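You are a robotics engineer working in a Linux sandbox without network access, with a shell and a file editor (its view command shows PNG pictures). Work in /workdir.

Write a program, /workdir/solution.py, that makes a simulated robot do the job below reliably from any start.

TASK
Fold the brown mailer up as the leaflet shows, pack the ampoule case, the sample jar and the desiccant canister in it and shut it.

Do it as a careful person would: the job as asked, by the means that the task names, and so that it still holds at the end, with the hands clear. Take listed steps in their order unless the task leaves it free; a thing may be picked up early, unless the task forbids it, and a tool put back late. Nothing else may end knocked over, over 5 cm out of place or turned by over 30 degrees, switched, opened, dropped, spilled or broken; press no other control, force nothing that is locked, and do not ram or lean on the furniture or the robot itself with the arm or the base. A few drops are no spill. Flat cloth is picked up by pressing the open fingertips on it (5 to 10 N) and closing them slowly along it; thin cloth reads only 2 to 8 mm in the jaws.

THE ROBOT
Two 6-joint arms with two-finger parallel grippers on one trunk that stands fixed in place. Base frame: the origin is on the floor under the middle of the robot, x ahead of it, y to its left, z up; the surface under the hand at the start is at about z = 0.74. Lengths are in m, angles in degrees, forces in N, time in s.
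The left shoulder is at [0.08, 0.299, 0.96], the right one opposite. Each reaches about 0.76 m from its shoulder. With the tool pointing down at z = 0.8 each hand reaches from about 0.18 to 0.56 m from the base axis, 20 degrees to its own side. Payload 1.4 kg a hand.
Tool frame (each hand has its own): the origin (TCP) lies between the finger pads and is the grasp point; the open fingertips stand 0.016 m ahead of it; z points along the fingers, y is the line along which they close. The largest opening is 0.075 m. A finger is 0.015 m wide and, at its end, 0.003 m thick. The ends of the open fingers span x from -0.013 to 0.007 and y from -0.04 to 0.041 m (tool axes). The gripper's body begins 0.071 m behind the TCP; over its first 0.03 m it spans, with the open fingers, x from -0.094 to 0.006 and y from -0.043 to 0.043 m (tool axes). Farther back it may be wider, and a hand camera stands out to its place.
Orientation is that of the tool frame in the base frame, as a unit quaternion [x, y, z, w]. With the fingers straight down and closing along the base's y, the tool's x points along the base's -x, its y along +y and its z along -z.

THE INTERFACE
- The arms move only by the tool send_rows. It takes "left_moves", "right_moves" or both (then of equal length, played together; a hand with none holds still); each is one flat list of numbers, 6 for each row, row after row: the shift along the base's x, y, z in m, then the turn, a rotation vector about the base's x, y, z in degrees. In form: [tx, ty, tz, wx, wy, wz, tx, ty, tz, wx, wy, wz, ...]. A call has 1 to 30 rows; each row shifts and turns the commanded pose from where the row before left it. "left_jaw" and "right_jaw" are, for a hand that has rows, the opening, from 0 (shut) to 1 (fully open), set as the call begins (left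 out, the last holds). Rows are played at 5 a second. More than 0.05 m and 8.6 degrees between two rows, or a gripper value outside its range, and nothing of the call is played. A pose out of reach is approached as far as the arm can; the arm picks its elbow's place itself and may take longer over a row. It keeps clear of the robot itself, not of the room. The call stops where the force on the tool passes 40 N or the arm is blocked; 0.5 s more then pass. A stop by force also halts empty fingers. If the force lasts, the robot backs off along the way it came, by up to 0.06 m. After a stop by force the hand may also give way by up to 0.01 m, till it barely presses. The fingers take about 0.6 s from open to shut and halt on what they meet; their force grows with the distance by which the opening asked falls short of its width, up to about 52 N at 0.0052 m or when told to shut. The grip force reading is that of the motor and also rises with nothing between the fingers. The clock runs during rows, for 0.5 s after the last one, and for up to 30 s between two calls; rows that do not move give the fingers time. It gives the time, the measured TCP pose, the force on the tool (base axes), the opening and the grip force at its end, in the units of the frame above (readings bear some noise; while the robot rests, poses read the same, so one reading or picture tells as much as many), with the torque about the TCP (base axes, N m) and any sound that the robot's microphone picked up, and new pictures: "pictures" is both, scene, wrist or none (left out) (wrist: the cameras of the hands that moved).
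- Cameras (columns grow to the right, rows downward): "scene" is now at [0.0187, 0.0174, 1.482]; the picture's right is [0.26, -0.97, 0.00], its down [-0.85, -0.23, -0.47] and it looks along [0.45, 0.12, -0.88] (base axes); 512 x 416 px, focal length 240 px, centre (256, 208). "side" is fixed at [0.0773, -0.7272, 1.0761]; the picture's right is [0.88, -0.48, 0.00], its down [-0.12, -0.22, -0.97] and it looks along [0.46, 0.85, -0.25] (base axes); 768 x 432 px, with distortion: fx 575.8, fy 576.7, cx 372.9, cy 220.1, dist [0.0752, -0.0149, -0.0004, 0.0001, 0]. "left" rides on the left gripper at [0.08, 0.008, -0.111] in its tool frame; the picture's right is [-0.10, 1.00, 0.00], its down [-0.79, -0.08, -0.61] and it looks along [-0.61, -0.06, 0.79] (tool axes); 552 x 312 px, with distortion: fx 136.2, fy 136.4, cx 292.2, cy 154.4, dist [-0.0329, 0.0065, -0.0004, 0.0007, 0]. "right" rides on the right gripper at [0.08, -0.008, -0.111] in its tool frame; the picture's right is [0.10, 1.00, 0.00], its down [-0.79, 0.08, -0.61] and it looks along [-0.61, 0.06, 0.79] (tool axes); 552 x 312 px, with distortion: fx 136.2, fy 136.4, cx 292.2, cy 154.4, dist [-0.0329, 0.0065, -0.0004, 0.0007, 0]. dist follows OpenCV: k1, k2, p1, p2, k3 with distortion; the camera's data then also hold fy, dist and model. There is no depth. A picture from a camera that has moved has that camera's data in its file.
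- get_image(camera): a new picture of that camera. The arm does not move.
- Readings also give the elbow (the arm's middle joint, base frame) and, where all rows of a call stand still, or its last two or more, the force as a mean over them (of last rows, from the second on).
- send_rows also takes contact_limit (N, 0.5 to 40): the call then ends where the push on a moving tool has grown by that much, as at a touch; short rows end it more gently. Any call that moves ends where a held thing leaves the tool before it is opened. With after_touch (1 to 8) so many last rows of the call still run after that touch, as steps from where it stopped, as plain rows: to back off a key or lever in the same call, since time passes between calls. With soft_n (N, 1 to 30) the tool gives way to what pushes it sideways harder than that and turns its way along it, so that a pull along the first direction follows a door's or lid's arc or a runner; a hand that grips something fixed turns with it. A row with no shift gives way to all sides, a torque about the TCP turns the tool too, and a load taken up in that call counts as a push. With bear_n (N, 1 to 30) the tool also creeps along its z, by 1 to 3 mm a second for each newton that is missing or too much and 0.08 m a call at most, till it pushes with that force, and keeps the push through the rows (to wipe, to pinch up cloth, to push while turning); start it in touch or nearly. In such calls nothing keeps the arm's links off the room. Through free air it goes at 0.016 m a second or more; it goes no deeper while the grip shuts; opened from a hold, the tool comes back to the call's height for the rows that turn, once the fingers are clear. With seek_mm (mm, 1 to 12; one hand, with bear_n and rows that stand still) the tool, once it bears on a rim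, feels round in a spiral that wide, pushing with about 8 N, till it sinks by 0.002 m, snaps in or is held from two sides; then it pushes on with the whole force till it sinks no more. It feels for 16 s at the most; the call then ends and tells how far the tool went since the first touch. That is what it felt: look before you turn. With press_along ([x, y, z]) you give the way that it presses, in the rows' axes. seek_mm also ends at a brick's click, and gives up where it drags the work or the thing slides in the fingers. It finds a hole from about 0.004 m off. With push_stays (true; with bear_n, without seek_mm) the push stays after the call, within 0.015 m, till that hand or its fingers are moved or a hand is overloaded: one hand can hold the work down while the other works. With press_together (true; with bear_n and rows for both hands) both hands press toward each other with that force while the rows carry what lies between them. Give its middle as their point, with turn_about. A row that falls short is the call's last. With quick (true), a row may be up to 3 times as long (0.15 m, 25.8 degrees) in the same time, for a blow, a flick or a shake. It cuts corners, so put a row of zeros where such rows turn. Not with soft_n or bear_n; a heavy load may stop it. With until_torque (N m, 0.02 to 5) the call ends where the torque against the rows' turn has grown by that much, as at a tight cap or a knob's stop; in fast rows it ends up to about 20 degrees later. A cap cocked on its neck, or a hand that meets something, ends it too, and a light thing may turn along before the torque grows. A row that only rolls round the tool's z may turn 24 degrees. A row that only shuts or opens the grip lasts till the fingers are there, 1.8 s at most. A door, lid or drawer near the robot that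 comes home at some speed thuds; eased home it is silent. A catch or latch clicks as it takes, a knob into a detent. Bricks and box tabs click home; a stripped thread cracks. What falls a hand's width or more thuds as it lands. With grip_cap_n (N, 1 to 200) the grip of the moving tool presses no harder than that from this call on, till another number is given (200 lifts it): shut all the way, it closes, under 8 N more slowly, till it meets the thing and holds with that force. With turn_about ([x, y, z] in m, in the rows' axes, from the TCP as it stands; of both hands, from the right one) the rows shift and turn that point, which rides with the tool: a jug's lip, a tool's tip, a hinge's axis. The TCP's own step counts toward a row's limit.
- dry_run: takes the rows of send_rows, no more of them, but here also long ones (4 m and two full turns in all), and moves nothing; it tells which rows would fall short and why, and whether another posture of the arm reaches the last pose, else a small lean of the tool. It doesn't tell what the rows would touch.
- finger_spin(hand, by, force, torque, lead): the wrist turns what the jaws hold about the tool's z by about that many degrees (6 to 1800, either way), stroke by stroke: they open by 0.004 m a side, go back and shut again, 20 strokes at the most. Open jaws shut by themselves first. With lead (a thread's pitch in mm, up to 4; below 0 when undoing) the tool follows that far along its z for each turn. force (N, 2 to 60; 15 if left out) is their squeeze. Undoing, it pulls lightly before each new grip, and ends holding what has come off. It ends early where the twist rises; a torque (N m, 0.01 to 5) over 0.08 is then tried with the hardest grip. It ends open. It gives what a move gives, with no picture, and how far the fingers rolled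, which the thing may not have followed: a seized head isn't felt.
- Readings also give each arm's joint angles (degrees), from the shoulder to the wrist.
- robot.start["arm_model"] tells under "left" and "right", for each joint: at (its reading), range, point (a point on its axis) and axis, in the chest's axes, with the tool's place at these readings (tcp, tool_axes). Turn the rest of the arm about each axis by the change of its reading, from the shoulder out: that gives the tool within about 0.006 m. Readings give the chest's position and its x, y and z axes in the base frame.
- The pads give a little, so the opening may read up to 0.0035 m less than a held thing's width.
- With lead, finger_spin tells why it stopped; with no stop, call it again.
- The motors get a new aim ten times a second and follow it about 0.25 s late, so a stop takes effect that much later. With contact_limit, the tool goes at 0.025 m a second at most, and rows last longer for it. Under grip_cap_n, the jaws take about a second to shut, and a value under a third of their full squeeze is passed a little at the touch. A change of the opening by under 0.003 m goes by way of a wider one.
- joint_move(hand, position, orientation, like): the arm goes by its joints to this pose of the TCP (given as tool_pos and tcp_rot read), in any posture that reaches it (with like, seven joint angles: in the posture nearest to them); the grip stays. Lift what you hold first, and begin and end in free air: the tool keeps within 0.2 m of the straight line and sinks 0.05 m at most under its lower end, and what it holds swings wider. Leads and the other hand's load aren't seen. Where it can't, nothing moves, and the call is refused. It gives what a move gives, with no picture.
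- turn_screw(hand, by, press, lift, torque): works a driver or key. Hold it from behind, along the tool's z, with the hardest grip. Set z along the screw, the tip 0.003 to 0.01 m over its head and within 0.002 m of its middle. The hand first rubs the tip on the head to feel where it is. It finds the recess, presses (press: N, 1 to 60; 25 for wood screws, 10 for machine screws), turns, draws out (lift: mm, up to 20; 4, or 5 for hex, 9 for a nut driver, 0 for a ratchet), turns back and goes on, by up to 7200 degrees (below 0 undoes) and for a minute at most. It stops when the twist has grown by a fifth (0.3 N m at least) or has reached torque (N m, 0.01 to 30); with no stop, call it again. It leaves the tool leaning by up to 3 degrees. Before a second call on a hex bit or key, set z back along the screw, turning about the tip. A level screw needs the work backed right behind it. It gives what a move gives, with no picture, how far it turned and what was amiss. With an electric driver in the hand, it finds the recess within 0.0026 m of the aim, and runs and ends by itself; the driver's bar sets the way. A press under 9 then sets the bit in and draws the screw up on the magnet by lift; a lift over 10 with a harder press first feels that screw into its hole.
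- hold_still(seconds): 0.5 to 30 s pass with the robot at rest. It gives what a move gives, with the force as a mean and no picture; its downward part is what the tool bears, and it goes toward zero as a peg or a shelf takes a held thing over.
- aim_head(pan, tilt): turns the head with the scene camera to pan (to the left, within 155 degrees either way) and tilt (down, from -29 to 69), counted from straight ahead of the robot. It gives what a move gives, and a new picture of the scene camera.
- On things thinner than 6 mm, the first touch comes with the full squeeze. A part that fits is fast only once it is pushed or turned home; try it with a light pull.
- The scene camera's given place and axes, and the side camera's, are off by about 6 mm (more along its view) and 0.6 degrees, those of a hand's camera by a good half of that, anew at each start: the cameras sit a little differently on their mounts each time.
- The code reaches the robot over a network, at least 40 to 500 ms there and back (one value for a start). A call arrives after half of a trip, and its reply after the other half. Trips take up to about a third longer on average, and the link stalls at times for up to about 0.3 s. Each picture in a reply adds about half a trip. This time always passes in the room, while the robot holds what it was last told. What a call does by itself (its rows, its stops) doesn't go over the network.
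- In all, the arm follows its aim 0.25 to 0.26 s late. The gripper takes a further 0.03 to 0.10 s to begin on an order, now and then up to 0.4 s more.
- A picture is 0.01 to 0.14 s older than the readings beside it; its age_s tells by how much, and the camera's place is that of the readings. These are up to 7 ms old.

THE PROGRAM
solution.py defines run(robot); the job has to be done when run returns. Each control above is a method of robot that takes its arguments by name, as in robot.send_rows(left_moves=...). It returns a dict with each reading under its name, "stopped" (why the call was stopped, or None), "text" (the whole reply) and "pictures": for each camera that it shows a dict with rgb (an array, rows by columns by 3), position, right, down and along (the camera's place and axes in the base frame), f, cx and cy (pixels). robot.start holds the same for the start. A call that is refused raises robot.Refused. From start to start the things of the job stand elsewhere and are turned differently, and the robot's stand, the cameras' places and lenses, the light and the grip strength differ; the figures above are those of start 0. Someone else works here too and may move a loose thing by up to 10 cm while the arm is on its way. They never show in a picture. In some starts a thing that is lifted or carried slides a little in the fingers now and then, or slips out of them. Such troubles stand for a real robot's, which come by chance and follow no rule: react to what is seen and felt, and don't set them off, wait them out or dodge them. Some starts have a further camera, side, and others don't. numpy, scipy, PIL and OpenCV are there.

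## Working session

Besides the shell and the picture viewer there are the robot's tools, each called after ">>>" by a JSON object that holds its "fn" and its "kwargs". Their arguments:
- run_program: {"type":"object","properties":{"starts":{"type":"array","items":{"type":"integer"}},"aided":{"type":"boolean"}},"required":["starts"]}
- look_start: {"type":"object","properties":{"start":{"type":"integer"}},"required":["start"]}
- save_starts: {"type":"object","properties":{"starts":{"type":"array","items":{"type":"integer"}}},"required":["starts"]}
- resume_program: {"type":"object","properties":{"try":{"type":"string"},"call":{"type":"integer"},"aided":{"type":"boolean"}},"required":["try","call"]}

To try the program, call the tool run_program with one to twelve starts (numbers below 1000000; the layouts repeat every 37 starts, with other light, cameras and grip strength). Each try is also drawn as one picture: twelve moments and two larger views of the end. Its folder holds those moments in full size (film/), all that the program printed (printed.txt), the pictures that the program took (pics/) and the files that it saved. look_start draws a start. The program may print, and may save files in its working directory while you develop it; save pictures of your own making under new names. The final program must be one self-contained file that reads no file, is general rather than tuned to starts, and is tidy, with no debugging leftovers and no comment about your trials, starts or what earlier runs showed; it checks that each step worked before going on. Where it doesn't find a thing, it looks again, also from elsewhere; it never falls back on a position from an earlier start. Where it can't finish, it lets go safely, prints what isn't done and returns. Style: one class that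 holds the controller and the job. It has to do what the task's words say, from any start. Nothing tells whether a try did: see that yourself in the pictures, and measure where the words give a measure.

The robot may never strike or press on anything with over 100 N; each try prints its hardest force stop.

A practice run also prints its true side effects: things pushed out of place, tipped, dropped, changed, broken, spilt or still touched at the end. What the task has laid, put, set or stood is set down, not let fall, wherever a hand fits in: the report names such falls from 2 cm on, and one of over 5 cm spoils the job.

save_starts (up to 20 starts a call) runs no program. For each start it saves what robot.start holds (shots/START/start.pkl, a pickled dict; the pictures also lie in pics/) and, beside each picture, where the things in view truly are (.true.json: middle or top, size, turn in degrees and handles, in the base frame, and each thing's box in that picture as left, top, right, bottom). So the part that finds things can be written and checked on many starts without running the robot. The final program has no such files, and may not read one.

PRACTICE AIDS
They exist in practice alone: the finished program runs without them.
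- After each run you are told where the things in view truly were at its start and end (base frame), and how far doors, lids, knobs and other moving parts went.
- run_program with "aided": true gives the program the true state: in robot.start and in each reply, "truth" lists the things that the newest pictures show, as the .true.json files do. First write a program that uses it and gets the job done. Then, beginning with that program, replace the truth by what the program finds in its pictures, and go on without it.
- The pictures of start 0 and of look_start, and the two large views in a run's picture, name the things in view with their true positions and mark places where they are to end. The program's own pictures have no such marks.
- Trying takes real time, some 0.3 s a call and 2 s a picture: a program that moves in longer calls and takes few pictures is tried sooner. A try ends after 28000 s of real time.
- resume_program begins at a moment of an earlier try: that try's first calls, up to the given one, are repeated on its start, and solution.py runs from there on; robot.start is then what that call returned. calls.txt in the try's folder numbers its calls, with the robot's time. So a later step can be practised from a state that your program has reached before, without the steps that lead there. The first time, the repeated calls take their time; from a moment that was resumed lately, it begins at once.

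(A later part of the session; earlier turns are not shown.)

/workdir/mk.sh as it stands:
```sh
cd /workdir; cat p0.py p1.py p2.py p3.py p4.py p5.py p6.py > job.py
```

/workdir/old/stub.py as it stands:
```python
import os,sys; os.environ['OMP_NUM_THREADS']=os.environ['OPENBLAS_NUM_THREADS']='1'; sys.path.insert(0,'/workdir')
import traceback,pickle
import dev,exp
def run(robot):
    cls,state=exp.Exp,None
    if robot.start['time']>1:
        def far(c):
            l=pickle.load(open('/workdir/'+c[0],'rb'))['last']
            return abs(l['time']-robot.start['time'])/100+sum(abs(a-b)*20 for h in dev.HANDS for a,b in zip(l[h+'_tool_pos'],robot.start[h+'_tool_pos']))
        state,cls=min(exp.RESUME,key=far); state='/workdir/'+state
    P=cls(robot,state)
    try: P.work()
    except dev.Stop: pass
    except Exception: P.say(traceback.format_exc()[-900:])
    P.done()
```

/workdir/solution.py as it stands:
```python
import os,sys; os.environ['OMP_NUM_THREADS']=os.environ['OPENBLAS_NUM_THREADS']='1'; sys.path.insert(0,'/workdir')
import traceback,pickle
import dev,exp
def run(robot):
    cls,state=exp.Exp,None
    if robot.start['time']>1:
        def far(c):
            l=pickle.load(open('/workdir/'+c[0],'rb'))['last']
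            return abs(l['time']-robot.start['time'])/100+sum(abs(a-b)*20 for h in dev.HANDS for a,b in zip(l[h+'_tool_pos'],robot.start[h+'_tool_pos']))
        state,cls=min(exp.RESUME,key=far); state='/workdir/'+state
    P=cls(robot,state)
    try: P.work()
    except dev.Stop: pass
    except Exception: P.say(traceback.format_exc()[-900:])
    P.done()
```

```bash
cd /workdir && sh mk.sh && cp old/stub.py solution.py && cat t_tk3.py && cat dev.py
```

```text
import sys,glob,re
from job import *
def fr(name,**a):
    ang=[a.get(n,0) for n in INDEX]
    return panel_frames(np.eye(4),ang)[NAMES.index(name)]
for run in sys.argv[1:]:
  for f in sorted(glob.glob('runs/%s_start*/out.txt'%run)):
    L=open(f).read().split('== stage 8')
    if len(L)<2: continue
    A=dict(lid=0,tuck=0,back=90); out=[]; leans=[42,40,33,24,14,13]
    for l in L[1].split('\n'):
        if 'SEE' not in l:
            for k in A:
                m=re.search(r' %s=(-?\d+)'%k,l); A[k]=int(m[1]) if m else A[k]
        if 'tuck_in R' in l and leans:
            lean=leans.pop(0); p=np.array(eval(l.split()[3]),float); g=float(re.search(r' g(\d+)',l)[1])
            q=apply(inv(fr('tuck',**A)),p-rot((lean,0,0))[:,1]*g/2)
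            r=apply(inv(fr('lid',**A)),p+rot((lean,0,0))[:,1]*g/2)
            out.append('%d/%d/%d r%.0f,%.0f'%(A['back'],A['lid'],A['tuck'],q[1]-216.8,q[2])+(' rear %.0f,%.0f F%s'%(216.8-r[1],r[2],re.search(r' F(\S+)',l)[1]) if not leans else ''))
        if 'tuck_in grip' in l: out.append('G'+l.split()[3])
        if '!!' in l: out.append(l[:12]+l[-25:]+'\n   '); leans=[42,40,33,24,14,13]
    print(f[5:17],' | '.join(out))
import os,sys,pickle,time,traceback,re,numpy as np,cv2
from job import *
import job
np.set_printoptions(precision=1,suppress=True,linewidth=220)
TN={'front wall':'front','back wall':'back','lid':'lid','tuck flap':'tuck'}
for h in HANDS: TN.update({h+' front ear':h+' front ear',h+' back ear':h+' back ear',h+' lid wing':h+' wing',h+' outer wall':h+' outer',h+' wall top':h+' rim',h+' inner wall':h+' inner'})
I=lambda v:','.join('%d'%round(a) for a in v)
def short(n): w=n.split(); return n if len(w)==1 else w[0][0].upper()+(''.join(a[0] for a in w[1:]) if len(w)>2 else w[1][:3])
def truth_of(T):
    A={};B=None;C={}
    for t in T:
        if t['name']=='brown mailer': B=np.array([t['centre'][0]*1e3,t['centre'][1]*1e3,t['yaw'],t['tilt']])
        elif t['name'] in THINGS: C[t['name']]=np.r_[np.array(t['centre'])*1e3-(0,0,740),t['yaw'],t['tilt']]
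        elif 'now' in t and t['name'][13:] in TN: A[TN[t['name'][13:]]]=t['now']
    for t in T:
        w=t['name'].split()[-2:]
        if w[-1]=='ear' and w[0] not in A and B is not None:
            a=np.array(t['axis'])*np.sign(t['axis'][2]+1e-9)
            if a[2]>.03: A[w[0]]=atand(a[2],(a@rot((0,0,B[2])))[1]*(1 if w[0]=='back' else -1))
    return B,A,C
def overlay(P,pic,k=2,x=None):
    im=cv2.resize(np.ascontiguousarray(pic['rgb'][...,::-1]),None,fx=k,fy=k,interpolation=cv2.INTER_CUBIC)
    for p in P.card_edges(pic,P.x if x is None else x)[0]: cv2.circle(im,tuple(np.round((p+0.5)*k-0.5).astype(int).tolist()),1,(255,0,255),-1)
    return im
SKIP=('go','follow','attempt','both','hop','fly','move','<lambda>','press','touch','bear_down','lean_in','release','bend','park','stand_by','look','grip','pinch','send','wait','<listcomp>','<genexpr>','shoot','until')
def caller():
    f=sys._getframe(2); via=''
    while f.f_code.co_name in SKIP:
        if f.f_code.co_name in('press','touch','release','bend','park','stand_by','fly','pinch'): via=f.f_code.co_name
        f=f.f_back
    return f.f_code.co_name+('/'+via if via else '')
class Tap:
    def __init__(s,r,n=0): s.r=r; s.start=r.start; s.log=[]; s.n=n; s.Refused=getattr(r,'Refused',Exception); s.truth=r.start.get('truth',[])
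    def __getattr__(s,name):
        def f(**k):
            r=getattr(s.r,name)(**k); s.n+=name!='dry_run'; s.log.append((s.n,name,k,{a:b for a,b in r.items() if a!='pictures'}))
            if r.get('truth'): s.truth=r['truth']
            return r
        return f
class Stop(Exception): pass
class Dev(Packer):
    only=None; stop=None
    def __init__(s,robot,state=None):
        if state: s.robot=Tap(robot); s.now=robot.start
        else: super().__init__(Tap(robot)); s.true={}; s.shown={}
        s.f=open('out.txt','w'); s.data=[]; s.cpu=time.process_time()
        if state:
            d=pickle.load(open(state,'rb')); s.robot.n=d.pop('n'); last=d.pop('last'); s.tried=[]; s.__dict__.update(d); s.shown={}; s.creased=s.creased if isinstance(s.creased,set) else set()
            for h in HANDS:
                new=s.read(h); s.now=last; old=s.read(h); s.now=robot.start
                if norm((new-old)[:3,3])>2:
                    dq=inverse(h,new)[0]-inverse(h,old)[0]; s.sent[h]=forward(h,inverse(h,s.sent[h])[0]+dq)[0]; s.angles[h]=s.angles[h]+dq; s.aim[h]=(s.tip(h),s.aim[h][1]); s.say('RESYNC',h,I((new-old)[:3,3]))
        job.print=s.shout
    def shout(s,*a): s.say('!!',*a); print(*a)
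    def state(s): return dict({k:v for k,v in s.__dict__.items() if k not in('robot','now','f','data','cpu')},n=s.robot.n,last={k:v for k,v in s.now.items() if k!='pictures'})
    def save(s): pickle.dump(s.state(),open('st%d.pkl'%s.robot.n,'wb'))
    def say(s,*a): print(*a,file=s.f,flush=True)
    def tr(s):
        B,A,C=truth_of(s.robot.truth); s.true.update(A)
        A={short(k):'%.0f'%(round(v)+0) for k,v in sorted(A.items())}
        if B is not None: A['M']='%d,%d,%d/%d'%tuple(B)
        for k,v in C.items(): A[k.split()[1][:3]]='%d,%d,%d,%d/%d'%tuple(v)
        out=' '.join(k+'='+v for k,v in A.items() if s.shown.get(k,'0')!=v); s.shown.update(A); return out
    def send(s,rows,jaws,**o):
        why=super().send(rows,jaws,**o)
        if why: s.say(s.robot.n,'STOP',caller(),why[:170])
        for l in s.now['text'].split('\n'):
            if any(w in l for w in('heard','short by','meet')): s.say(s.robot.n,'  ',l[:150])
        return why
    def move(s,paths,*a,**o):
        w=caller(); B=inv(s.box())
        try: super().move(paths,*a,**o)
        finally:
            free=w.split('/')[-1] in('park','stand_by','fly','release'); t=s.tr()
            e={h:(B@s.tip(h)-B@paths[h][-1][0])[:3,3] for h in paths}
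            if not free or t or max(map(norm,e.values()))>8:
                s.say(s.robot.n,w,*['%s %s e%s F%s%s'%(h[0].upper(),I((B@s.tip(h))[:3,3]),I(e[h]),I(s.effort(h)),' g%.0f'%s.gap(h) if s.gap(h)>.5 else '') for h in paths],t)
    def grip(s,hands,gap,*a,**o):
        w=caller()
        try: super().grip(hands,gap,*a,**o)
        finally: s.say(s.robot.n,w,'grip',*['%.1f/%.0fN'%(s.gap(h),s.now[h+'_finger_force']) for h in hands],s.tr())
    def keep(s,kind,pics,**k):
        B,A,C=truth_of(s.robot.truth); s.true.update(A)
        s.data.append(dict(kind=kind,n=s.robot.n,pics=[{a:b for a,b in p.items() if a not in('tone','brown','light')} for p in pics],x=s.x.copy(),cov=s.cov.copy(),mount=s.mount,B=B,true=dict(s.true),fresh=set(A),C=C,things=dict(s.things),now={a:b for a,b in s.now.items() if a!='pictures'},**k))
    def inspect(s,*guesses,cameras=CAMERAS,spread=4):
        doubts=list(dict.fromkeys(k for g in guesses for k in g))
        s.keep('inspect',[s.shoot(c) for c in cameras],doubts=doubts,guesses=guesses,spread=spread); s.fits=[]; t=time.process_time()
        try: super().inspect(*guesses,cameras=cameras,spread=spread)
        finally:
            B,A,C=truth_of(s.robot.truth)
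            s.say(s.robot.n,'SEE',I(s.x[BOX]),'' if B is None else 'err '+I(np.r_[s.x[BOX][:2]-B[:2],wrap(s.x[BOX][2]-B[2])]),*['%s=%.0f%s'%(short(k),s.crease(k),'(%.0f)'%A[k] if k in A else '') for k in doubts],*s.fits,'%.1fs'%(time.process_time()-t),s.tr()); s.fits=None
    def fit_card(s,p):
        if s.__dict__.get('fits') is None: s.keep('fit',[p])
        ok=super().fit_card(p); t=p['name'][0]+'!'*(not ok)
        if s.__dict__.get('fits') is None: s.say(s.robot.n,'fit',t,I(s.x[BOX]))
        else: s.fits.append(t)
        return ok
    def search(s,*a,**k): super().search(*a,**k); s.say(s.robot.n,'SEARCH',I(s.x[BOX]))
    def spot(s,*a): r=super().spot(*a); s.scores.append('%s%.2f'%(a[0]['name'][0],r[0])); return r
    def find(s,name,pictures,near=None,to_beat=LIKELY):
        s.keep('find',pictures,name=name,near=near); s.scores=[]; r=super().find(name,pictures,near,to_beat); ok=r>to_beat; C=truth_of(s.robot.truth)[2]
        s.say(s.robot.n,'find',name.split()[1],*s.scores,*([I(s.things[name])] if ok else ['NOT']),*(['err',I(np.r_[s.things[name][:2]-C[name][:2],(s.things[name][2]-C[name][3]+90)%180-90 if 'case' in name else []])] if ok and name in C else [])); return r
    def settle(s,hands):
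        a=s.adrift&set(hands); super().settle(hands)
        if a: s.say(s.robot.n,'settle',*[h[0]+' '+I((s.read(h)-s.sent[h])[:3,3]) for h in a],s.now['stopped'] or '')
    def choose_places(s): super().choose_places(); s.say('PLACES',s.across,s.straight)
    def until(s,what,done,step,check,*a,**k):
        def go():
            s.save(); s.say('--',what,'call',s.robot.n,'t=%.0f cpu=%.0f'%(s.now['time'],time.process_time()-s.cpu))
            if s.stop and s.stop in what: raise Stop
            step()
        super().until(what,done,go,check,*a,**k)
    def stages(s):
        def wrapped(i,f):
            def g(): s.save(); s.say('== stage',i,'call',s.robot.n,'t=%.0f'%s.now['time']); f()
            return g
        return [(n,wrapped(i,f)) for i,(n,f) in enumerate(super().stages()) if s.only is None or i in s.only]
    def done(s):
        s.save(); s.say('END call',s.robot.n,'t=%.0f cpu=%.0f'%(s.now['time'],time.process_time()-s.cpu),s.tr()); s.f.close()
        pickle.dump(s.robot.log,open('log.pkl','wb')); pickle.dump(s.data,open('data.pkl','wb'))
def revive(d,cls=Packer):
    """a Packer in the state of a kept record, and its pictures"""
    P=cls.__new__(cls); P.x=d['x'].copy(); P.cov=d['cov'].copy(); P.mount=d['mount']; P.things=dict(d['things']); P.now=dict(d['now'],pictures={p['name']:p for p in d['pics']})
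    P.tip=lambda h:P.tool(h,inverse(h,P.read(h))[0],P.x)@TIP
    return P,[P.shoot(p['name']) for p in d['pics']]
```

>>> {"fn": "run_program", "kwargs": {"starts": [222,224,226,227,228,229,230,231,232,233,235,236], "aided": true}}

```text
start 222: the program ran to its end; ended at 855 s after 373 calls; force stops 0; side effects: none; picture: runs/094_start222/film.png
truly, at the start (base frame, m): brown mailer middle [0.449, 0.107, 0.742], turned -72.0 degrees; ampoule case middle [0.337, -0.204, 0.749], turned 98.0 degrees; brown mailer inside top [0.453, 0.109, 0.743], turned -72.0 degrees; sample jar middle [0.33, 0.353, 0.752], turned -32.0 degrees; desiccant canister middle [0.507, 0.336, 0.748], turned 89.0 degrees; brown mailer right front ear middle [0.407, -0.026, 0.741], turned to -0.0 degrees (shut 90.0, open 0.0); brown mailer front wall middle [0.371, 0.082, 0.741], turned to 0.0 degrees (shut 90.0, open 0.0); brown mailer left front ear middle [0.336, 0.19, 0.741], turned to -0.0 degrees (shut 90.0, open 0.0); brown mailer left wall top middle [0.401, 0.255, 0.742], turned to -0.0 degrees (shut 90.0, open 0.0); brown mailer left inner wall middle [0.391, 0.285, 0.742], turned to 0.0 degrees (shut 90.0, open 0.0); brown mailer left outer wall middle [0.411, 0.224, 0.742], turned to -0.0 degrees (shut 90.0, open 0.0); brown mailer right outer wall middle [0.487, -0.009, 0.742], turned to 0.0 degrees (shut 90.0, open 0.0); brown mailer right wall top middle [0.498, -0.04, 0.742], turned to 0.0 degrees (shut 90.0, open 0.0); brown mailer right inner wall middle [0.507, -0.07, 0.742], turned to 0.0 degrees (shut 90.0, open 0.0); brown mailer left back ear middle [0.492, 0.241, 0.742], turned to 0.0 degrees (shut 90.0, open 0.0); brown mailer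 back wall middle [0.528, 0.133, 0.742], turned to 0.0 degrees (shut 90.0, open 0.0)
truly, at the end (base frame, m): brown mailer middle [0.452, 0.049, 0.741], turned -88.0 degrees; ampoule case middle [0.451, 0.007, 0.752], turned 0.0 degrees; brown mailer inside top [0.456, 0.05, 0.743], turned -88.0 degrees; sample jar middle [0.471, 0.086, 0.755], turned -40.0 degrees; desiccant canister middle [0.431, 0.058, 0.751], turned 83.0 degrees; brown mailer left wall top middle [0.45, 0.14, 0.8], turned to 83.0 degrees (shut 90.0, open 0.0); brown mailer left front ear middle [0.42, 0.139, 0.769], turned to 89.9 degrees (shut 90.0, open 0.0); brown mailer left outer wall middle [0.45, 0.143, 0.771], turned to 89.6 degrees (shut 90.0, open 0.0); brown mailer left inner wall middle [0.45, 0.136, 0.772], turned to 96.2 degrees (shut 90.0, open 0.0); brown mailer left lid wing middle [0.458, 0.128, 0.776], turned to 100.8 degrees (shut 90.0, open 0.0); brown mailer left back ear middle [0.483, 0.14, 0.771], turned to 89.8 degrees (shut 90.0, open 0.0); hose plug middle [0.44, -0.455, 0.747], turned -180.0 degrees; hose plug middle [0.395, -0.495, 0.747], turned -180.0 degrees; brown mailer lid middle [0.46, 0.05, 0.797], turned to 98.4 degrees (shut 90.0, open 0.0); brown mailer front wall middle [0.398, 0.048, 0.77], turned to 90.1 degrees (shut 90.0, open 0.0); brown mailer tuck flap middle [0.405, 0.048, 0.769], turned to 80.3 degrees (shut 90.0, open 0.0)
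truly, parts that move: brown mailer right front ear turns from 90 (shut) to 0 (open) degrees: -0 at the start, -74.4 to 151.8 on the way, 89.5 at the end; brown mailer front wall turns from 90 (shut) to 0 (open) degrees: 0 at the start, 0 to 159.8 on the way, 90.1 at the end; brown mailer left front ear turns from 90 (shut) to 0 (open) degrees: -0 at the start, -74.4 to 166.3 on the way, 89.9 at the end; brown mailer left wall top turns from 90 (shut) to 0 (open) degrees: -0 at the start, -0.2 to 99.4 on the way, 83 at the end; brown mailer left inner wall turns from 90 (shut) to 0 (open) degrees: 0 at the start, 0 to 110.6 on the way, 96.2 at the end; brown mailer left outer wall turns from 90 (shut) to 0 (open) degrees: -0 at the start, -0 to 90.5 on the way, 89.6 at the end; brown mailer right outer wall turns from 90 (shut) to 0 (open) degrees: 0 at the start, -5.4 to 90.5 on the way, 89.5 at the end; brown mailer right wall top turns from 90 (shut) to 0 (open) degrees: 0 at the start, -0.3 to 99.2 on the way, 83.5 at the end
The mailer is folded, packed and shut.

start 224: the program ran to its end; ended at 889 s after 412 calls; force stops 0; side effects: none; picture: runs/094_start224/film.png
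truly, at the start (base frame, m): brown mailer middle [0.396, 0.019, 0.741], turned -162.0 degrees; ampoule case middle [0.266, -0.296, 0.749], turned 4.0 degrees; brown mailer inside top [0.397, 0.015, 0.743], turned -162.0 degrees; sample jar middle [0.36, 0.208, 0.752], turned -170.0 degrees; desiccant canister middle [0.32, 0.301, 0.748], turned -155.0 degrees; brown mailer right wall top middle [0.249, -0.029, 0.741], turned to 0.0 degrees (shut 90.0, open 0.0); brown mailer right outer wall middle [0.28, -0.019, 0.741], turned to -0.0 degrees (shut 90.0, open 0.0); brown mailer right inner wall middle [0.218, -0.039, 0.741], turned to 0.0 degrees (shut 90.0, open 0.0); brown mailer right back ear middle [0.313, -0.094, 0.741], turned to 0.0 degrees (shut 90.0, open 0.0); brown mailer right front ear middle [0.263, 0.062, 0.741], turned to -0.0 degrees (shut 90.0, open 0.0); brown mailer front wall middle [0.371, 0.098, 0.741], turned to 0.0 degrees (shut 90.0, open 0.0); brown mailer right lid wing middle [0.349, -0.17, 0.741], turned to 0.0 degrees (shut 90.0, open 0.0); brown mailer left front ear middle [0.479, 0.131, 0.741], turned to -0.0 degrees (shut 90.0, open 0.0); brown mailer back wall middle [0.422, -0.06, 0.741], turned to -0.0 degrees (shut 90.0, open 0.0); brown mailer lid middle [0.447, -0.138, 0.741], turned to -0.0 degrees (shut 90.0, open 0.0); brown mailer left outer wall middle [0.513, 0.056, 0.741], turned to -0.0 degrees (shut 90.0, open 0.0)
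truly, at the end (base frame, m): brown mailer middle [0.432, 0.042, 0.741], turned -89.0 degrees; ampoule case middle [0.433, 0.001, 0.752], turned 2.0 degrees; brown mailer inside top [0.436, 0.042, 0.743], turned -89.0 degrees; sample jar middle [0.442, 0.073, 0.755], turned -150.0 degrees; desiccant canister middle [0.407, 0.051, 0.751], turned 146.0 degrees; brown mailer left wall top middle [0.429, 0.132, 0.8], turned to 81.5 degrees (shut 90.0, open 0.0); brown mailer left front ear middle [0.398, 0.132, 0.77], turned to 89.4 degrees (shut 90.0, open 0.0); brown mailer left outer wall middle [0.429, 0.136, 0.771], turned to 89.5 degrees (shut 90.0, open 0.0); brown mailer left inner wall middle [0.43, 0.129, 0.772], turned to 97.7 degrees (shut 90.0, open 0.0); brown mailer left lid wing middle [0.438, 0.12, 0.776], turned to 100.5 degrees (shut 90.0, open 0.0); hose plug middle [0.39, -0.455, 0.747], turned -180.0 degrees; brown mailer left back ear middle [0.463, 0.133, 0.772], turned to 89.5 degrees (shut 90.0, open 0.0); brown mailer right wall top middle [0.434, -0.048, 0.8], turned to 82.0 degrees (shut 90.0, open 0.0); hose plug middle [0.345, -0.495, 0.747], turned -180.0 degrees; brown mailer lid middle [0.44, 0.042, 0.797], turned to 98.9 degrees (shut 90.0, open 0.0); brown mailer right front ear middle [0.402, -0.049, 0.77], turned to 89.4 degrees (shut 90.0, open 0.0)
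truly, parts that move: brown mailer right wall top turns from 90 (shut) to 0 (open) degrees: 0 at the start, 0 to 99.4 on the way, 82 at the end; brown mailer right outer wall turns from 90 (shut) to 0 (open) degrees: -0 at the start, -4.9 to 90.5 on the way, 89.5 at the end; brown mailer right inner wall turns from 90 (shut) to 0 (open) degrees: 0 at the start, 0 to 109.8 on the way, 97.2 at the end; brown mailer right back ear turns from 90 (shut) to 0 (open) degrees: 0 at the start, -77.2 to 159.5 on the way, 89.4 at the end; brown mailer right front ear turns from 90 (shut) to 0 (open) degrees: -0 at the start, -76.2 to 144.6 on the way, 89.4 at the end; brown mailer front wall turns from 90 (shut) to 0 (open) degrees: 0 at the start, 0 to 160.3 on the way, 87.4 at the end; brown mailer right lid wing turns from 90 (shut) to 0 (open) degrees: 0 at the start, 0 to 172 on the way, 100.6 at the end; brown mailer left front ear turns from 90 (shut) to 0 (open) degrees: -0 at the start, -76.2 to 168.1 on the way, 89.4 at the end
Setback with setting the desiccant canister aside: the desiccant canister has moved
Setback with the front wall: stopped in row 4 (right hand): the arm was blocked; the commanded pose is now the measured one
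Setback with shutting the lid: TEST
The mailer is folded, packed and shut.

start 226: the program ran to its end; ended at 949 s after 414 calls; force stops 0; side effects: none; picture: runs/094_start226/film.png
truly, at the start (base frame, m): brown mailer middle [0.4, 0.141, 0.741], turned -127.0 degrees; ampoule case middle [0.339, -0.183, 0.749], turned 82.0 degrees; brown mailer inside top [0.403, 0.138, 0.743], turned -127.0 degrees; sample jar middle [0.389, 0.354, 0.752], turned 99.0 degrees; desiccant canister middle [0.299, 0.306, 0.748], turned 61.0 degrees; brown mailer right inner wall middle [0.289, -0.009, 0.741], turned to 0.0 degrees (shut 90.0, open 0.0); brown mailer right wall top middle [0.308, 0.017, 0.741], turned to 0.0 degrees (shut 90.0, open 0.0); brown mailer right outer wall middle [0.327, 0.043, 0.741], turned to -0.0 degrees (shut 90.0, open 0.0); brown mailer right front ear middle [0.267, 0.098, 0.741], turned to -0.0 degrees (shut 90.0, open 0.0); brown mailer right back ear middle [0.398, 0.001, 0.741], turned to 0.0 degrees (shut 90.0, open 0.0); brown mailer front wall middle [0.334, 0.19, 0.741], turned to 0.0 degrees (shut 90.0, open 0.0); brown mailer left front ear middle [0.402, 0.281, 0.741], turned to -0.0 degrees (shut 90.0, open 0.0); brown mailer right lid wing middle [0.471, -0.04, 0.741], turned to 0.0 degrees (shut 90.0, open 0.0); brown mailer left outer wall middle [0.473, 0.239, 0.741], turned to -0.0 degrees (shut 90.0, open 0.0); brown mailer back wall middle [0.467, 0.091, 0.741], turned to -0.0 degrees (shut 90.0, open 0.0); brown mailer left wall top middle [0.492, 0.265, 0.741], turned to 0.0 degrees (shut 90.0, open 0.0)
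truly, at the end (base frame, m): brown mailer middle [0.442, 0.051, 0.741], turned -88.0 degrees; ampoule case middle [0.439, 0.007, 0.752], turned 3.0 degrees; brown mailer inside top [0.446, 0.051, 0.743], turned -88.0 degrees; sample jar middle [0.455, 0.086, 0.755], turned 96.0 degrees; desiccant canister middle [0.424, 0.058, 0.751], turned 93.0 degrees; brown mailer left wall top middle [0.439, 0.141, 0.799], turned to 93.0 degrees (shut 90.0, open 0.0); hose plug middle [0.39, -0.405, 0.747], turned -180.0 degrees; brown mailer left front ear middle [0.409, 0.14, 0.769], turned to 89.5 degrees (shut 90.0, open 0.0); brown mailer left outer wall middle [0.439, 0.144, 0.771], turned to 89.5 degrees (shut 90.0, open 0.0); hose plug middle [0.345, -0.445, 0.747], turned -180.0 degrees; brown mailer left inner wall middle [0.439, 0.137, 0.771], turned to 86.3 degrees (shut 90.0, open 0.0); brown mailer left lid wing middle [0.446, 0.129, 0.776], turned to 100.6 degrees (shut 90.0, open 0.0); brown mailer left back ear middle [0.472, 0.142, 0.771], turned to 89.7 degrees (shut 90.0, open 0.0); hose plug middle [0.3, -0.49, 0.747], turned -180.0 degrees; brown mailer lid middle [0.448, 0.051, 0.797], turned to 97.2 degrees (shut 90.0, open 0.0); brown mailer right wall top middle [0.445, -0.04, 0.8], turned to 81.2 degrees (shut 90.0, open 0.0)
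truly, parts that move: brown mailer right inner wall turns from 90 (shut) to 0 (open) degrees: 0 at the start, 0 to 109.9 on the way, 98 at the end; brown mailer right wall top turns from 90 (shut) to 0 (open) degrees: 0 at the start, 0 to 99.4 on the way, 81.2 at the end; brown mailer right outer wall turns from 90 (shut) to 0 (open) degrees: -0 at the start, -0 to 90.5 on the way, 89.6 at the end; brown mailer right front ear turns from 90 (shut) to 0 (open) degrees: -0 at the start, -77.4 to 158.7 on the way, 89.5 at the end; brown mailer right back ear turns from 90 (shut) to 0 (open) degrees: 0 at the start, -76.9 to 164.2 on the way, 89.4 at the end; brown mailer front wall turns from 90 (shut) to 0 (open) degrees: 0 at the start, 0 to 160.7 on the way, 90.1 at the end; brown mailer left front ear turns from 90 (shut) to 0 (open) degrees: -0 at the start, -77.4 to 161 on the way, 89.5 at the end; brown mailer right lid wing turns from 90 (shut) to 0 (open) degrees: 0 at the start, -0.1 to 172 on the way, 100.5 at the end
Setback with setting the ampoule case aside: the ampoule case has moved
Setback with shutting the lid: TEST
The mailer is folded, packed and shut.

start 227: the program ran to its end; ended at 907 s after 400 calls; force stops 1, the hardest at 40 N; side effects: none; picture: runs/094_start227/film.png
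truly, at the start (base frame, m): brown mailer middle [0.473, 0.123, 0.741], turned -97.0 degrees; ampoule case middle [0.564, -0.133, 0.749], turned 84.0 degrees; brown mailer inside top [0.477, 0.123, 0.743], turned -97.0 degrees; sample jar middle [0.513, 0.412, 0.752], turned 25.0 degrees; desiccant canister middle [0.652, 0.407, 0.748], turned 19.0 degrees; brown mailer left front ear middle [0.407, 0.246, 0.741], turned to -0.0 degrees (shut 90.0, open 0.0); brown mailer right front ear middle [0.378, 0.021, 0.741], turned to -0.0 degrees (shut 90.0, open 0.0); brown mailer front wall middle [0.391, 0.134, 0.741], turned to 0.0 degrees (shut 90.0, open 0.0); brown mailer right inner wall middle [0.45, -0.062, 0.741], turned to 0.0 degrees (shut 90.0, open 0.0); brown mailer right wall top middle [0.454, -0.03, 0.741], turned to 0.0 degrees (shut 90.0, open 0.0); brown mailer left outer wall middle [0.489, 0.245, 0.741], turned to -0.0 degrees (shut 90.0, open 0.0); brown mailer right outer wall middle [0.458, 0.002, 0.741], turned to -0.0 degrees (shut 90.0, open 0.0); brown mailer left wall top middle [0.493, 0.277, 0.741], turned to 0.0 degrees (shut 90.0, open 0.0); brown mailer left inner wall middle [0.497, 0.308, 0.741], turned to 0.0 degrees (shut 90.0, open 0.0); brown mailer left back ear middle [0.569, 0.226, 0.741], turned to 0.0 degrees (shut 90.0, open 0.0); brown mailer right back ear middle [0.54, 0.0, 0.741], turned to 0.0 degrees (shut 90.0, open 0.0)
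truly, at the end (base frame, m): brown mailer middle [0.445, 0.038, 0.741], turned -88.0 degrees; ampoule case middle [0.453, -0.003, 0.752], turned 2.0 degrees; brown mailer inside top [0.449, 0.039, 0.743], turned -88.0 degrees; sample jar middle [0.464, 0.075, 0.755], turned 43.0 degrees; desiccant canister middle [0.426, 0.047, 0.751], turned -16.0 degrees; brown mailer left wall top middle [0.442, 0.128, 0.8], turned to 81.2 degrees (shut 90.0, open 0.0); brown mailer left front ear middle [0.412, 0.127, 0.769], turned to 89.6 degrees (shut 90.0, open 0.0); brown mailer left outer wall middle [0.442, 0.132, 0.771], turned to 89.6 degrees (shut 90.0, open 0.0); brown mailer left inner wall middle [0.442, 0.125, 0.772], turned to 98.0 degrees (shut 90.0, open 0.0); brown mailer left lid wing middle [0.451, 0.117, 0.776], turned to 100.5 degrees (shut 90.0, open 0.0); brown mailer left back ear middle [0.475, 0.13, 0.772], turned to 89.7 degrees (shut 90.0, open 0.0); brown mailer right wall top middle [0.449, -0.052, 0.8], turned to 82.0 degrees (shut 90.0, open 0.0); brown mailer lid middle [0.453, 0.039, 0.797], turned to 98.8 degrees (shut 90.0, open 0.0); brown mailer front wall middle [0.391, 0.036, 0.77], turned to 90.0 degrees (shut 90.0, open 0.0); brown mailer right front ear middle [0.419, -0.053, 0.769], turned to 89.5 degrees (shut 90.0, open 0.0); brown mailer tuck flap middle [0.398, 0.036, 0.769], turned to 79.9 degrees (shut 90.0, open 0.0)
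truly, parts that move: brown mailer left front ear turns from 90 (shut) to 0 (open) degrees: -0 at the start, -77.2 to 163.5 on the way, 89.6 at the end; brown mailer right front ear turns from 90 (shut) to 0 (open) degrees: -0 at the start, -77.2 to 150.1 on the way, 89.5 at the end; brown mailer front wall turns from 90 (shut) to 0 (open) degrees: 0 at the start, 0 to 160.6 on the way, 90 at the end; brown mailer right inner wall turns from 90 (shut) to 0 (open) degrees: 0 at the start, 0 to 110.5 on the way, 97.2 at the end; brown mailer right wall top turns from 90 (shut) to 0 (open) degrees: 0 at the start, 0 to 99.4 on the way, 82 at the end; brown mailer left outer wall turns from 90 (shut) to 0 (open) degrees: -0 at the start, -0 to 90.5 on the way, 89.6 at the end; brown mailer right outer wall turns from 90 (shut) to 0 (open) degrees: -0 at the start, -0.5 to 90.5 on the way, 89.6 at the end; brown mailer left wall top turns from 90 (shut) to 0 (open) degrees: 0 at the start, -0.2 to 99.2 on the way, 81.2 at the end
Setback with shutting the lid: TEST
The mailer is folded, packed and shut.

start 228: the program ran to its end; ended at 995 s after 401 calls; force stops 0; side effects: none; picture: runs/094_start228/film.png
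truly, at the start (base frame, m): brown mailer middle [0.247, 0.033, 0.741], turned -111.0 degrees; ampoule case middle [0.232, -0.244, 0.749], turned -32.0 degrees; brown mailer inside top [0.251, 0.032, 0.743], turned -111.0 degrees; sample jar middle [0.187, 0.215, 0.752], turned 165.0 degrees; desiccant canister middle [0.317, 0.301, 0.748], turned 20.0 degrees; brown mailer right back ear middle [0.283, -0.102, 0.741], turned to 0.0 degrees (shut 90.0, open 0.0); brown mailer left inner wall middle [0.314, 0.208, 0.741], turned to 0.0 degrees (shut 90.0, open 0.0); brown mailer right outer wall middle [0.204, -0.081, 0.741], turned to -0.0 degrees (shut 90.0, open 0.0); brown mailer back wall middle [0.325, 0.004, 0.741], turned to -0.0 degrees (shut 90.0, open 0.0); brown mailer left wall top middle [0.302, 0.178, 0.741], turned to 0.0 degrees (shut 90.0, open 0.0); brown mailer right wall top middle [0.192, -0.112, 0.741], turned to 0.0 degrees (shut 90.0, open 0.0); brown mailer right lid wing middle [0.365, -0.122, 0.741], turned to 0.0 degrees (shut 90.0, open 0.0); brown mailer right inner wall middle [0.181, -0.141, 0.741], turned to 0.0 degrees (shut 90.0, open 0.0); brown mailer left outer wall middle [0.291, 0.148, 0.741], turned to -0.0 degrees (shut 90.0, open 0.0); brown mailer lid middle [0.401, -0.025, 0.741], turned to -0.0 degrees (shut 90.0, open 0.0); brown mailer left back ear middle [0.364, 0.11, 0.741], turned to 0.0 degrees (shut 90.0, open 0.0)
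truly, at the end (base frame, m): brown mailer middle [0.433, 0.059, 0.741], turned -89.0 degrees; ampoule case middle [0.436, 0.017, 0.752], turned 1.0 degrees; brown mailer inside top [0.437, 0.059, 0.743], turned -89.0 degrees; sample jar middle [0.452, 0.095, 0.755], turned 110.0 degrees; desiccant canister middle [0.417, 0.068, 0.751], turned 21.0 degrees; brown mailer left wall top middle [0.431, 0.149, 0.8], turned to 82.1 degrees (shut 90.0, open 0.0); brown mailer left front ear middle [0.401, 0.148, 0.769], turned to 89.5 degrees (shut 90.0, open 0.0); brown mailer left outer wall middle [0.431, 0.152, 0.771], turned to 89.6 degrees (shut 90.0, open 0.0); brown mailer left inner wall middle [0.431, 0.145, 0.772], turned to 97.2 degrees (shut 90.0, open 0.0); brown mailer left lid wing middle [0.438, 0.137, 0.776], turned to 100.8 degrees (shut 90.0, open 0.0); brown mailer left back ear middle [0.464, 0.149, 0.771], turned to 89.6 degrees (shut 90.0, open 0.0); hose plug middle [0.34, -0.455, 0.747], turned -180.0 degrees; brown mailer lid middle [0.439, 0.059, 0.797], turned to 97.3 degrees (shut 90.0, open 0.0); hose plug middle [0.295, -0.495, 0.747], turned -180.0 degrees; brown mailer front wall middle [0.378, 0.058, 0.77], turned to 89.6 degrees (shut 90.0, open 0.0); brown mailer tuck flap middle [0.384, 0.058, 0.769], turned to 81.6 degrees (shut 90.0, open 0.0)
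truly, parts that move: brown mailer right back ear turns from 90 (shut) to 0 (open) degrees: 0 at the start, -74.7 to 165.1 on the way, 89.5 at the end; brown mailer left inner wall turns from 90 (shut) to 0 (open) degrees: 0 at the start, -0.2 to 111 on the way, 97.2 at the end; brown mailer right outer wall turns from 90 (shut) to 0 (open) degrees: -0 at the start, -0 to 90.5 on the way, 89.6 at the end; brown mailer back wall turns from 90 (shut) to 0 (open) degrees: -0 at the start, -1 to 159.9 on the way, 85.2 at the end; brown mailer left wall top turns from 90 (shut) to 0 (open) degrees: 0 at the start, 0 to 99.2 on the way, 82.1 at the end; brown mailer right wall top turns from 90 (shut) to 0 (open) degrees: 0 at the start, 0 to 99.3 on the way, 80.8 at the end; brown mailer right lid wing turns from 90 (shut) to 0 (open) degrees: 0 at the start, 0 to 172 on the way, 100.8 at the end; brown mailer right inner wall turns from 90 (shut) to 0 (open) degrees: 0 at the start, 0 to 110.9 on the way, 98.4 at the end
Setback with setting the sample jar aside: the sample jar is not where it was
Setback with packing the ampoule case: the ampoule case has moved
The mailer is folded, packed and shut.

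start 229: the program ran to its end; ended at 912 s after 397 calls; force stops 1, the hardest at 40 N; side effects: none; picture: runs/094_start229/film.png
truly, at the start (base frame, m): brown mailer middle [0.41, 0.084, 0.741], turned -114.0 degrees; ampoule case middle [0.628, -0.168, 0.749], turned -122.0 degrees; brown mailer inside top [0.414, 0.082, 0.743], turned -114.0 degrees; sample jar middle [0.462, 0.373, 0.752], turned 41.0 degrees; desiccant canister middle [0.391, 0.42, 0.748], turned 71.0 degrees; brown mailer right front ear middle [0.289, 0.013, 0.741], turned to -0.0 degrees (shut 90.0, open 0.0); brown mailer right wall top middle [0.347, -0.058, 0.741], turned to 0.0 degrees (shut 90.0, open 0.0); brown mailer right outer wall middle [0.36, -0.028, 0.741], turned to -0.0 degrees (shut 90.0, open 0.0); brown mailer right inner wall middle [0.334, -0.087, 0.741], turned to 0.0 degrees (shut 90.0, open 0.0); brown mailer front wall middle [0.335, 0.118, 0.741], turned to 0.0 degrees (shut 90.0, open 0.0); brown mailer left front ear middle [0.382, 0.221, 0.741], turned to -0.0 degrees (shut 90.0, open 0.0); brown mailer right back ear middle [0.438, -0.053, 0.741], turned to 0.0 degrees (shut 90.0, open 0.0); brown mailer back wall middle [0.486, 0.05, 0.741], turned to -0.0 degrees (shut 90.0, open 0.0); brown mailer left outer wall middle [0.46, 0.196, 0.741], turned to -0.0 degrees (shut 90.0, open 0.0); brown mailer left wall top middle [0.473, 0.225, 0.741], turned to 0.0 degrees (shut 90.0, open 0.0); brown mailer left inner wall middle [0.486, 0.254, 0.741], turned to 0.0 degrees (shut 90.0, open 0.0)
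truly, at the end (base frame, m): brown mailer middle [0.449, 0.039, 0.741], turned -88.0 degrees; ampoule case middle [0.449, -0.002, 0.752], turned -178.0 degrees; brown mailer inside top [0.453, 0.039, 0.743], turned -88.0 degrees; sample jar middle [0.468, 0.075, 0.755], turned 35.0 degrees; desiccant canister middle [0.431, 0.046, 0.751], turned 84.0 degrees; brown mailer left wall top middle [0.446, 0.129, 0.8], turned to 82.2 degrees (shut 90.0, open 0.0); brown mailer left front ear middle [0.415, 0.128, 0.769], turned to 89.5 degrees (shut 90.0, open 0.0); brown mailer left outer wall middle [0.446, 0.132, 0.771], turned to 89.5 degrees (shut 90.0, open 0.0); brown mailer left inner wall middle [0.446, 0.125, 0.772], turned to 97.0 degrees (shut 90.0, open 0.0); brown mailer left lid wing middle [0.452, 0.117, 0.776], turned to 100.5 degrees (shut 90.0, open 0.0); brown mailer left back ear middle [0.478, 0.13, 0.771], turned to 89.5 degrees (shut 90.0, open 0.0); hose plug middle [0.445, -0.445, 0.747], turned -180.0 degrees; hose plug middle [0.49, -0.405, 0.747], turned -180.0 degrees; brown mailer right wall top middle [0.451, -0.051, 0.8], turned to 81.6 degrees (shut 90.0, open 0.0); hose plug middle [0.4, -0.49, 0.747], turned -180.0 degrees; brown mailer lid middle [0.454, 0.039, 0.797], turned to 96.3 degrees (shut 90.0, open 0.0)
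truly, parts that move: brown mailer right front ear turns from 90 (shut) to 0 (open) degrees: -0 at the start, -77.2 to 149.5 on the way, 89.5 at the end; brown mailer right wall top turns from 90 (shut) to 0 (open) degrees: 0 at the start, 0 to 99.2 on the way, 81.6 at the end; brown mailer right outer wall turns from 90 (shut) to 0 (open) degrees: -0 at the start, -0 to 90.5 on the way, 89.6 at the end; brown mailer right inner wall turns from 90 (shut) to 0 (open) degrees: 0 at the start, 0 to 110.9 on the way, 97.7 at the end; brown mailer front wall turns from 90 (shut) to 0 (open) degrees: 0 at the start, 0 to 160.6 on the way, 89.5 at the end; brown mailer left front ear turns from 90 (shut) to 0 (open) degrees: -0 at the start, -77.2 to 165.2 on the way, 89.5 at the end; brown mailer right back ear turns from 90 (shut) to 0 (open) degrees: 0 at the start, -77.1 to 170 on the way, 89.5 at the end; brown mailer back wall turns from 90 (shut) to 0 (open) degrees: -0 at the start, -0 to 160.6 on the way, 86.2 at the end
Setback with shutting the lid: TEST
The mailer is folded, packed and shut.

start 230: the program ran to its end; ended at 903 s after 408 calls; force stops 0; side effects: none; picture: runs/094_start230/film.png
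truly, at the start (base frame, m): brown mailer middle [0.404, 0.01, 0.741], turned -84.0 degrees; ampoule case middle [0.386, -0.299, 0.749], turned 162.0 degrees; brown mailer inside top [0.408, 0.01, 0.743], turned -84.0 degrees; sample jar middle [0.398, 0.397, 0.752], turned 176.0 degrees; desiccant canister middle [0.517, 0.222, 0.748], turned 168.0 degrees; brown mailer right front ear middle [0.334, -0.112, 0.741], turned to -0.0 degrees (shut 90.0, open 0.0); brown mailer left inner wall middle [0.385, 0.195, 0.741], turned to 0.0 degrees (shut 90.0, open 0.0); brown mailer left wall top middle [0.388, 0.164, 0.741], turned to 0.0 degrees (shut 90.0, open 0.0); brown mailer left outer wall middle [0.391, 0.132, 0.741], turned to -0.0 degrees (shut 90.0, open 0.0); brown mailer left front ear middle [0.311, 0.115, 0.741], turned to -0.0 degrees (shut 90.0, open 0.0); brown mailer right outer wall middle [0.416, -0.112, 0.741], turned to -0.0 degrees (shut 90.0, open 0.0); brown mailer right wall top middle [0.419, -0.144, 0.741], turned to 0.0 degrees (shut 90.0, open 0.0); brown mailer front wall middle [0.321, 0.001, 0.741], turned to 0.0 degrees (shut 90.0, open 0.0); brown mailer right inner wall middle [0.422, -0.176, 0.741], turned to 0.0 degrees (shut 90.0, open 0.0); brown mailer left back ear middle [0.473, 0.131, 0.741], turned to 0.0 degrees (shut 90.0, open 0.0); brown mailer right back ear middle [0.496, -0.095, 0.741], turned to 0.0 degrees (shut 90.0, open 0.0)
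truly, at the end (base frame, m): brown mailer middle [0.443, 0.026, 0.741], turned -88.0 degrees; ampoule case middle [0.44, -0.012, 0.752], turned -178.0 degrees; brown mailer inside top [0.447, 0.026, 0.743], turned -88.0 degrees; sample jar middle [0.463, 0.064, 0.755], turned -167.0 degrees; desiccant canister middle [0.423, 0.034, 0.751], turned 179.0 degrees; brown mailer left wall top middle [0.44, 0.116, 0.8], turned to 81.8 degrees (shut 90.0, open 0.0); brown mailer left front ear middle [0.41, 0.115, 0.769], turned to 89.5 degrees (shut 90.0, open 0.0); brown mailer left outer wall middle [0.44, 0.119, 0.771], turned to 89.6 degrees (shut 90.0, open 0.0); brown mailer left inner wall middle [0.44, 0.112, 0.772], turned to 97.5 degrees (shut 90.0, open 0.0); brown mailer left lid wing middle [0.449, 0.104, 0.776], turned to 100.5 degrees (shut 90.0, open 0.0); brown mailer right wall top middle [0.446, -0.065, 0.8], turned to 81.0 degrees (shut 90.0, open 0.0); brown mailer left back ear middle [0.474, 0.117, 0.772], turned to 89.7 degrees (shut 90.0, open 0.0); hose plug middle [0.44, -0.455, 0.747], turned -180.0 degrees; hose plug middle [0.395, -0.495, 0.747], turned -180.0 degrees; brown mailer right front ear middle [0.415, -0.065, 0.769], turned to 89.5 degrees (shut 90.0, open 0.0); brown mailer right outer wall middle [0.446, -0.068, 0.771], turned to 89.6 degrees (shut 90.0, open 0.0)
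truly, parts that move: brown mailer right front ear turns from 90 (shut) to 0 (open) degrees: -0 at the start, -74.8 to 152.1 on the way, 89.5 at the end; brown mailer left inner wall turns from 90 (shut) to 0 (open) degrees: 0 at the start, 0 to 110.7 on the way, 97.5 at the end; brown mailer left wall top turns from 90 (shut) to 0 (open) degrees: 0 at the start, -0.1 to 99.4 on the way, 81.8 at the end; brown mailer left outer wall turns from 90 (shut) to 0 (open) degrees: -0 at the start, -0 to 90.5 on the way, 89.6 at the end; brown mailer left front ear turns from 90 (shut) to 0 (open) degrees: -0 at the start, -74.8 to 158.8 on the way, 89.5 at the end; brown mailer right outer wall turns from 90 (shut) to 0 (open) degrees: -0 at the start, -0 to 90.4 on the way, 89.6 at the end; brown mailer right wall top turns from 90 (shut) to 0 (open) degrees: 0 at the start, -5.4 to 99.2 on the way, 81 at the end; brown mailer front wall turns from 90 (shut) to 0 (open) degrees: 0 at the start, 0 to 159.9 on the way, 89.9 at the end
Setback with packing the ampoule case: the ampoule case has moved
Setback with shutting the lid: TEST
Setback with shutting the lid: stopped in row 2 (right hand): the held thing left the tool; the commanded pose is now the measured one
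The mailer is folded, packed and shut.

start 231: the program ran to its end; ended at 881 s after 411 calls; force stops 1, the hardest at 40 N; side effects: none; picture: runs/094_start231/film.png
truly, at the start (base frame, m): brown mailer middle [0.425, 0.14, 0.741], turned -135.0 degrees; ampoule case middle [0.341, -0.119, 0.749], turned 178.0 degrees; brown mailer inside top [0.428, 0.137, 0.743], turned -135.0 degrees; sample jar middle [0.393, 0.336, 0.752], turned 172.0 degrees; desiccant canister middle [0.577, 0.363, 0.748], turned 31.0 degrees; brown mailer right inner wall middle [0.293, 0.008, 0.741], turned to 0.0 degrees (shut 90.0, open 0.0); brown mailer right wall top middle [0.316, 0.03, 0.741], turned to 0.0 degrees (shut 90.0, open 0.0); brown mailer right outer wall middle [0.338, 0.053, 0.741], turned to -0.0 degrees (shut 90.0, open 0.0); brown mailer right front ear middle [0.287, 0.117, 0.741], turned to -0.0 degrees (shut 90.0, open 0.0); brown mailer right back ear middle [0.402, 0.002, 0.741], turned to 0.0 degrees (shut 90.0, open 0.0); brown mailer right lid wing middle [0.469, -0.05, 0.741], turned to 0.0 degrees (shut 90.0, open 0.0); brown mailer front wall middle [0.367, 0.198, 0.741], turned to 0.0 degrees (shut 90.0, open 0.0); brown mailer back wall middle [0.484, 0.081, 0.741], turned to -0.0 degrees (shut 90.0, open 0.0); brown mailer left front ear middle [0.448, 0.278, 0.741], turned to -0.0 degrees (shut 90.0, open 0.0); brown mailer lid middle [0.541, 0.023, 0.741], turned to -0.0 degrees (shut 90.0, open 0.0); brown mailer left outer wall middle [0.512, 0.226, 0.741], turned to -0.0 degrees (shut 90.0, open 0.0)
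truly, at the end (base frame, m): brown mailer middle [0.445, 0.054, 0.741], turned -90.0 degrees; ampoule case middle [0.445, 0.017, 0.752], turned 180.0 degrees; brown mailer inside top [0.449, 0.054, 0.743], turned -90.0 degrees; sample jar middle [0.465, 0.089, 0.755], turned 169.0 degrees; desiccant canister middle [0.424, 0.066, 0.751], turned 25.0 degrees; brown mailer left wall top middle [0.444, 0.144, 0.8], turned to 81.1 degrees (shut 90.0, open 0.0); brown mailer left front ear middle [0.414, 0.144, 0.769], turned to 89.5 degrees (shut 90.0, open 0.0); brown mailer left outer wall middle [0.444, 0.148, 0.771], turned to 89.6 degrees (shut 90.0, open 0.0); brown mailer left inner wall middle [0.444, 0.141, 0.772], turned to 98.1 degrees (shut 90.0, open 0.0); brown mailer left lid wing middle [0.453, 0.132, 0.776], turned to 100.7 degrees (shut 90.0, open 0.0); hose plug middle [0.44, -0.405, 0.747], turned -180.0 degrees; hose plug middle [0.395, -0.445, 0.747], turned -180.0 degrees; brown mailer left back ear middle [0.478, 0.144, 0.772], turned to 89.7 degrees (shut 90.0, open 0.0); hose plug middle [0.35, -0.49, 0.747], turned -180.0 degrees; brown mailer lid middle [0.452, 0.054, 0.797], turned to 98.6 degrees (shut 90.0, open 0.0); brown mailer front wall middle [0.391, 0.054, 0.77], turned to 90.3 degrees (shut 90.0, open 0.0)
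truly, parts that move: brown mailer right inner wall turns from 90 (shut) to 0 (open) degrees: 0 at the start, 0 to 110.7 on the way, 98.1 at the end; brown mailer right wall top turns from 90 (shut) to 0 (open) degrees: 0 at the start, 0 to 98.9 on the way, 81.1 at the end; brown mailer right outer wall turns from 90 (shut) to 0 (open) degrees: -0 at the start, -0 to 90.5 on the way, 89.6 at the end; brown mailer right front ear turns from 90 (shut) to 0 (open) degrees: -0 at the start, -76.6 to 150.3 on the way, 89.5 at the end; brown mailer right back ear turns from 90 (shut) to 0 (open) degrees: 0 at the start, -77.1 to 163 on the way, 89.5 at the end; brown mailer right lid wing turns from 90 (shut) to 0 (open) degrees: 0 at the start, -0.1 to 172 on the way, 100.7 at the end; brown mailer front wall turns from 90 (shut) to 0 (open) degrees: 0 at the start, -0.1 to 160.4 on the way, 90.3 at the end; brown mailer back wall turns from 90 (shut) to 0 (open) degrees: -0 at the start, -1 to 160.6 on the way, 83.8 at the end
Setback with setting the sample jar aside: the sample jar has moved
Setback with the front wall: stopped in row 4 (right hand): the arm was blocked; the commanded pose is now the measured one
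The mailer is folded, packed and shut.

start 232: the program ran to its end; ended at 1082 s after 406 calls; force stops 1, the hardest at 40 N; side effects: none; picture: runs/094_start232/film.png
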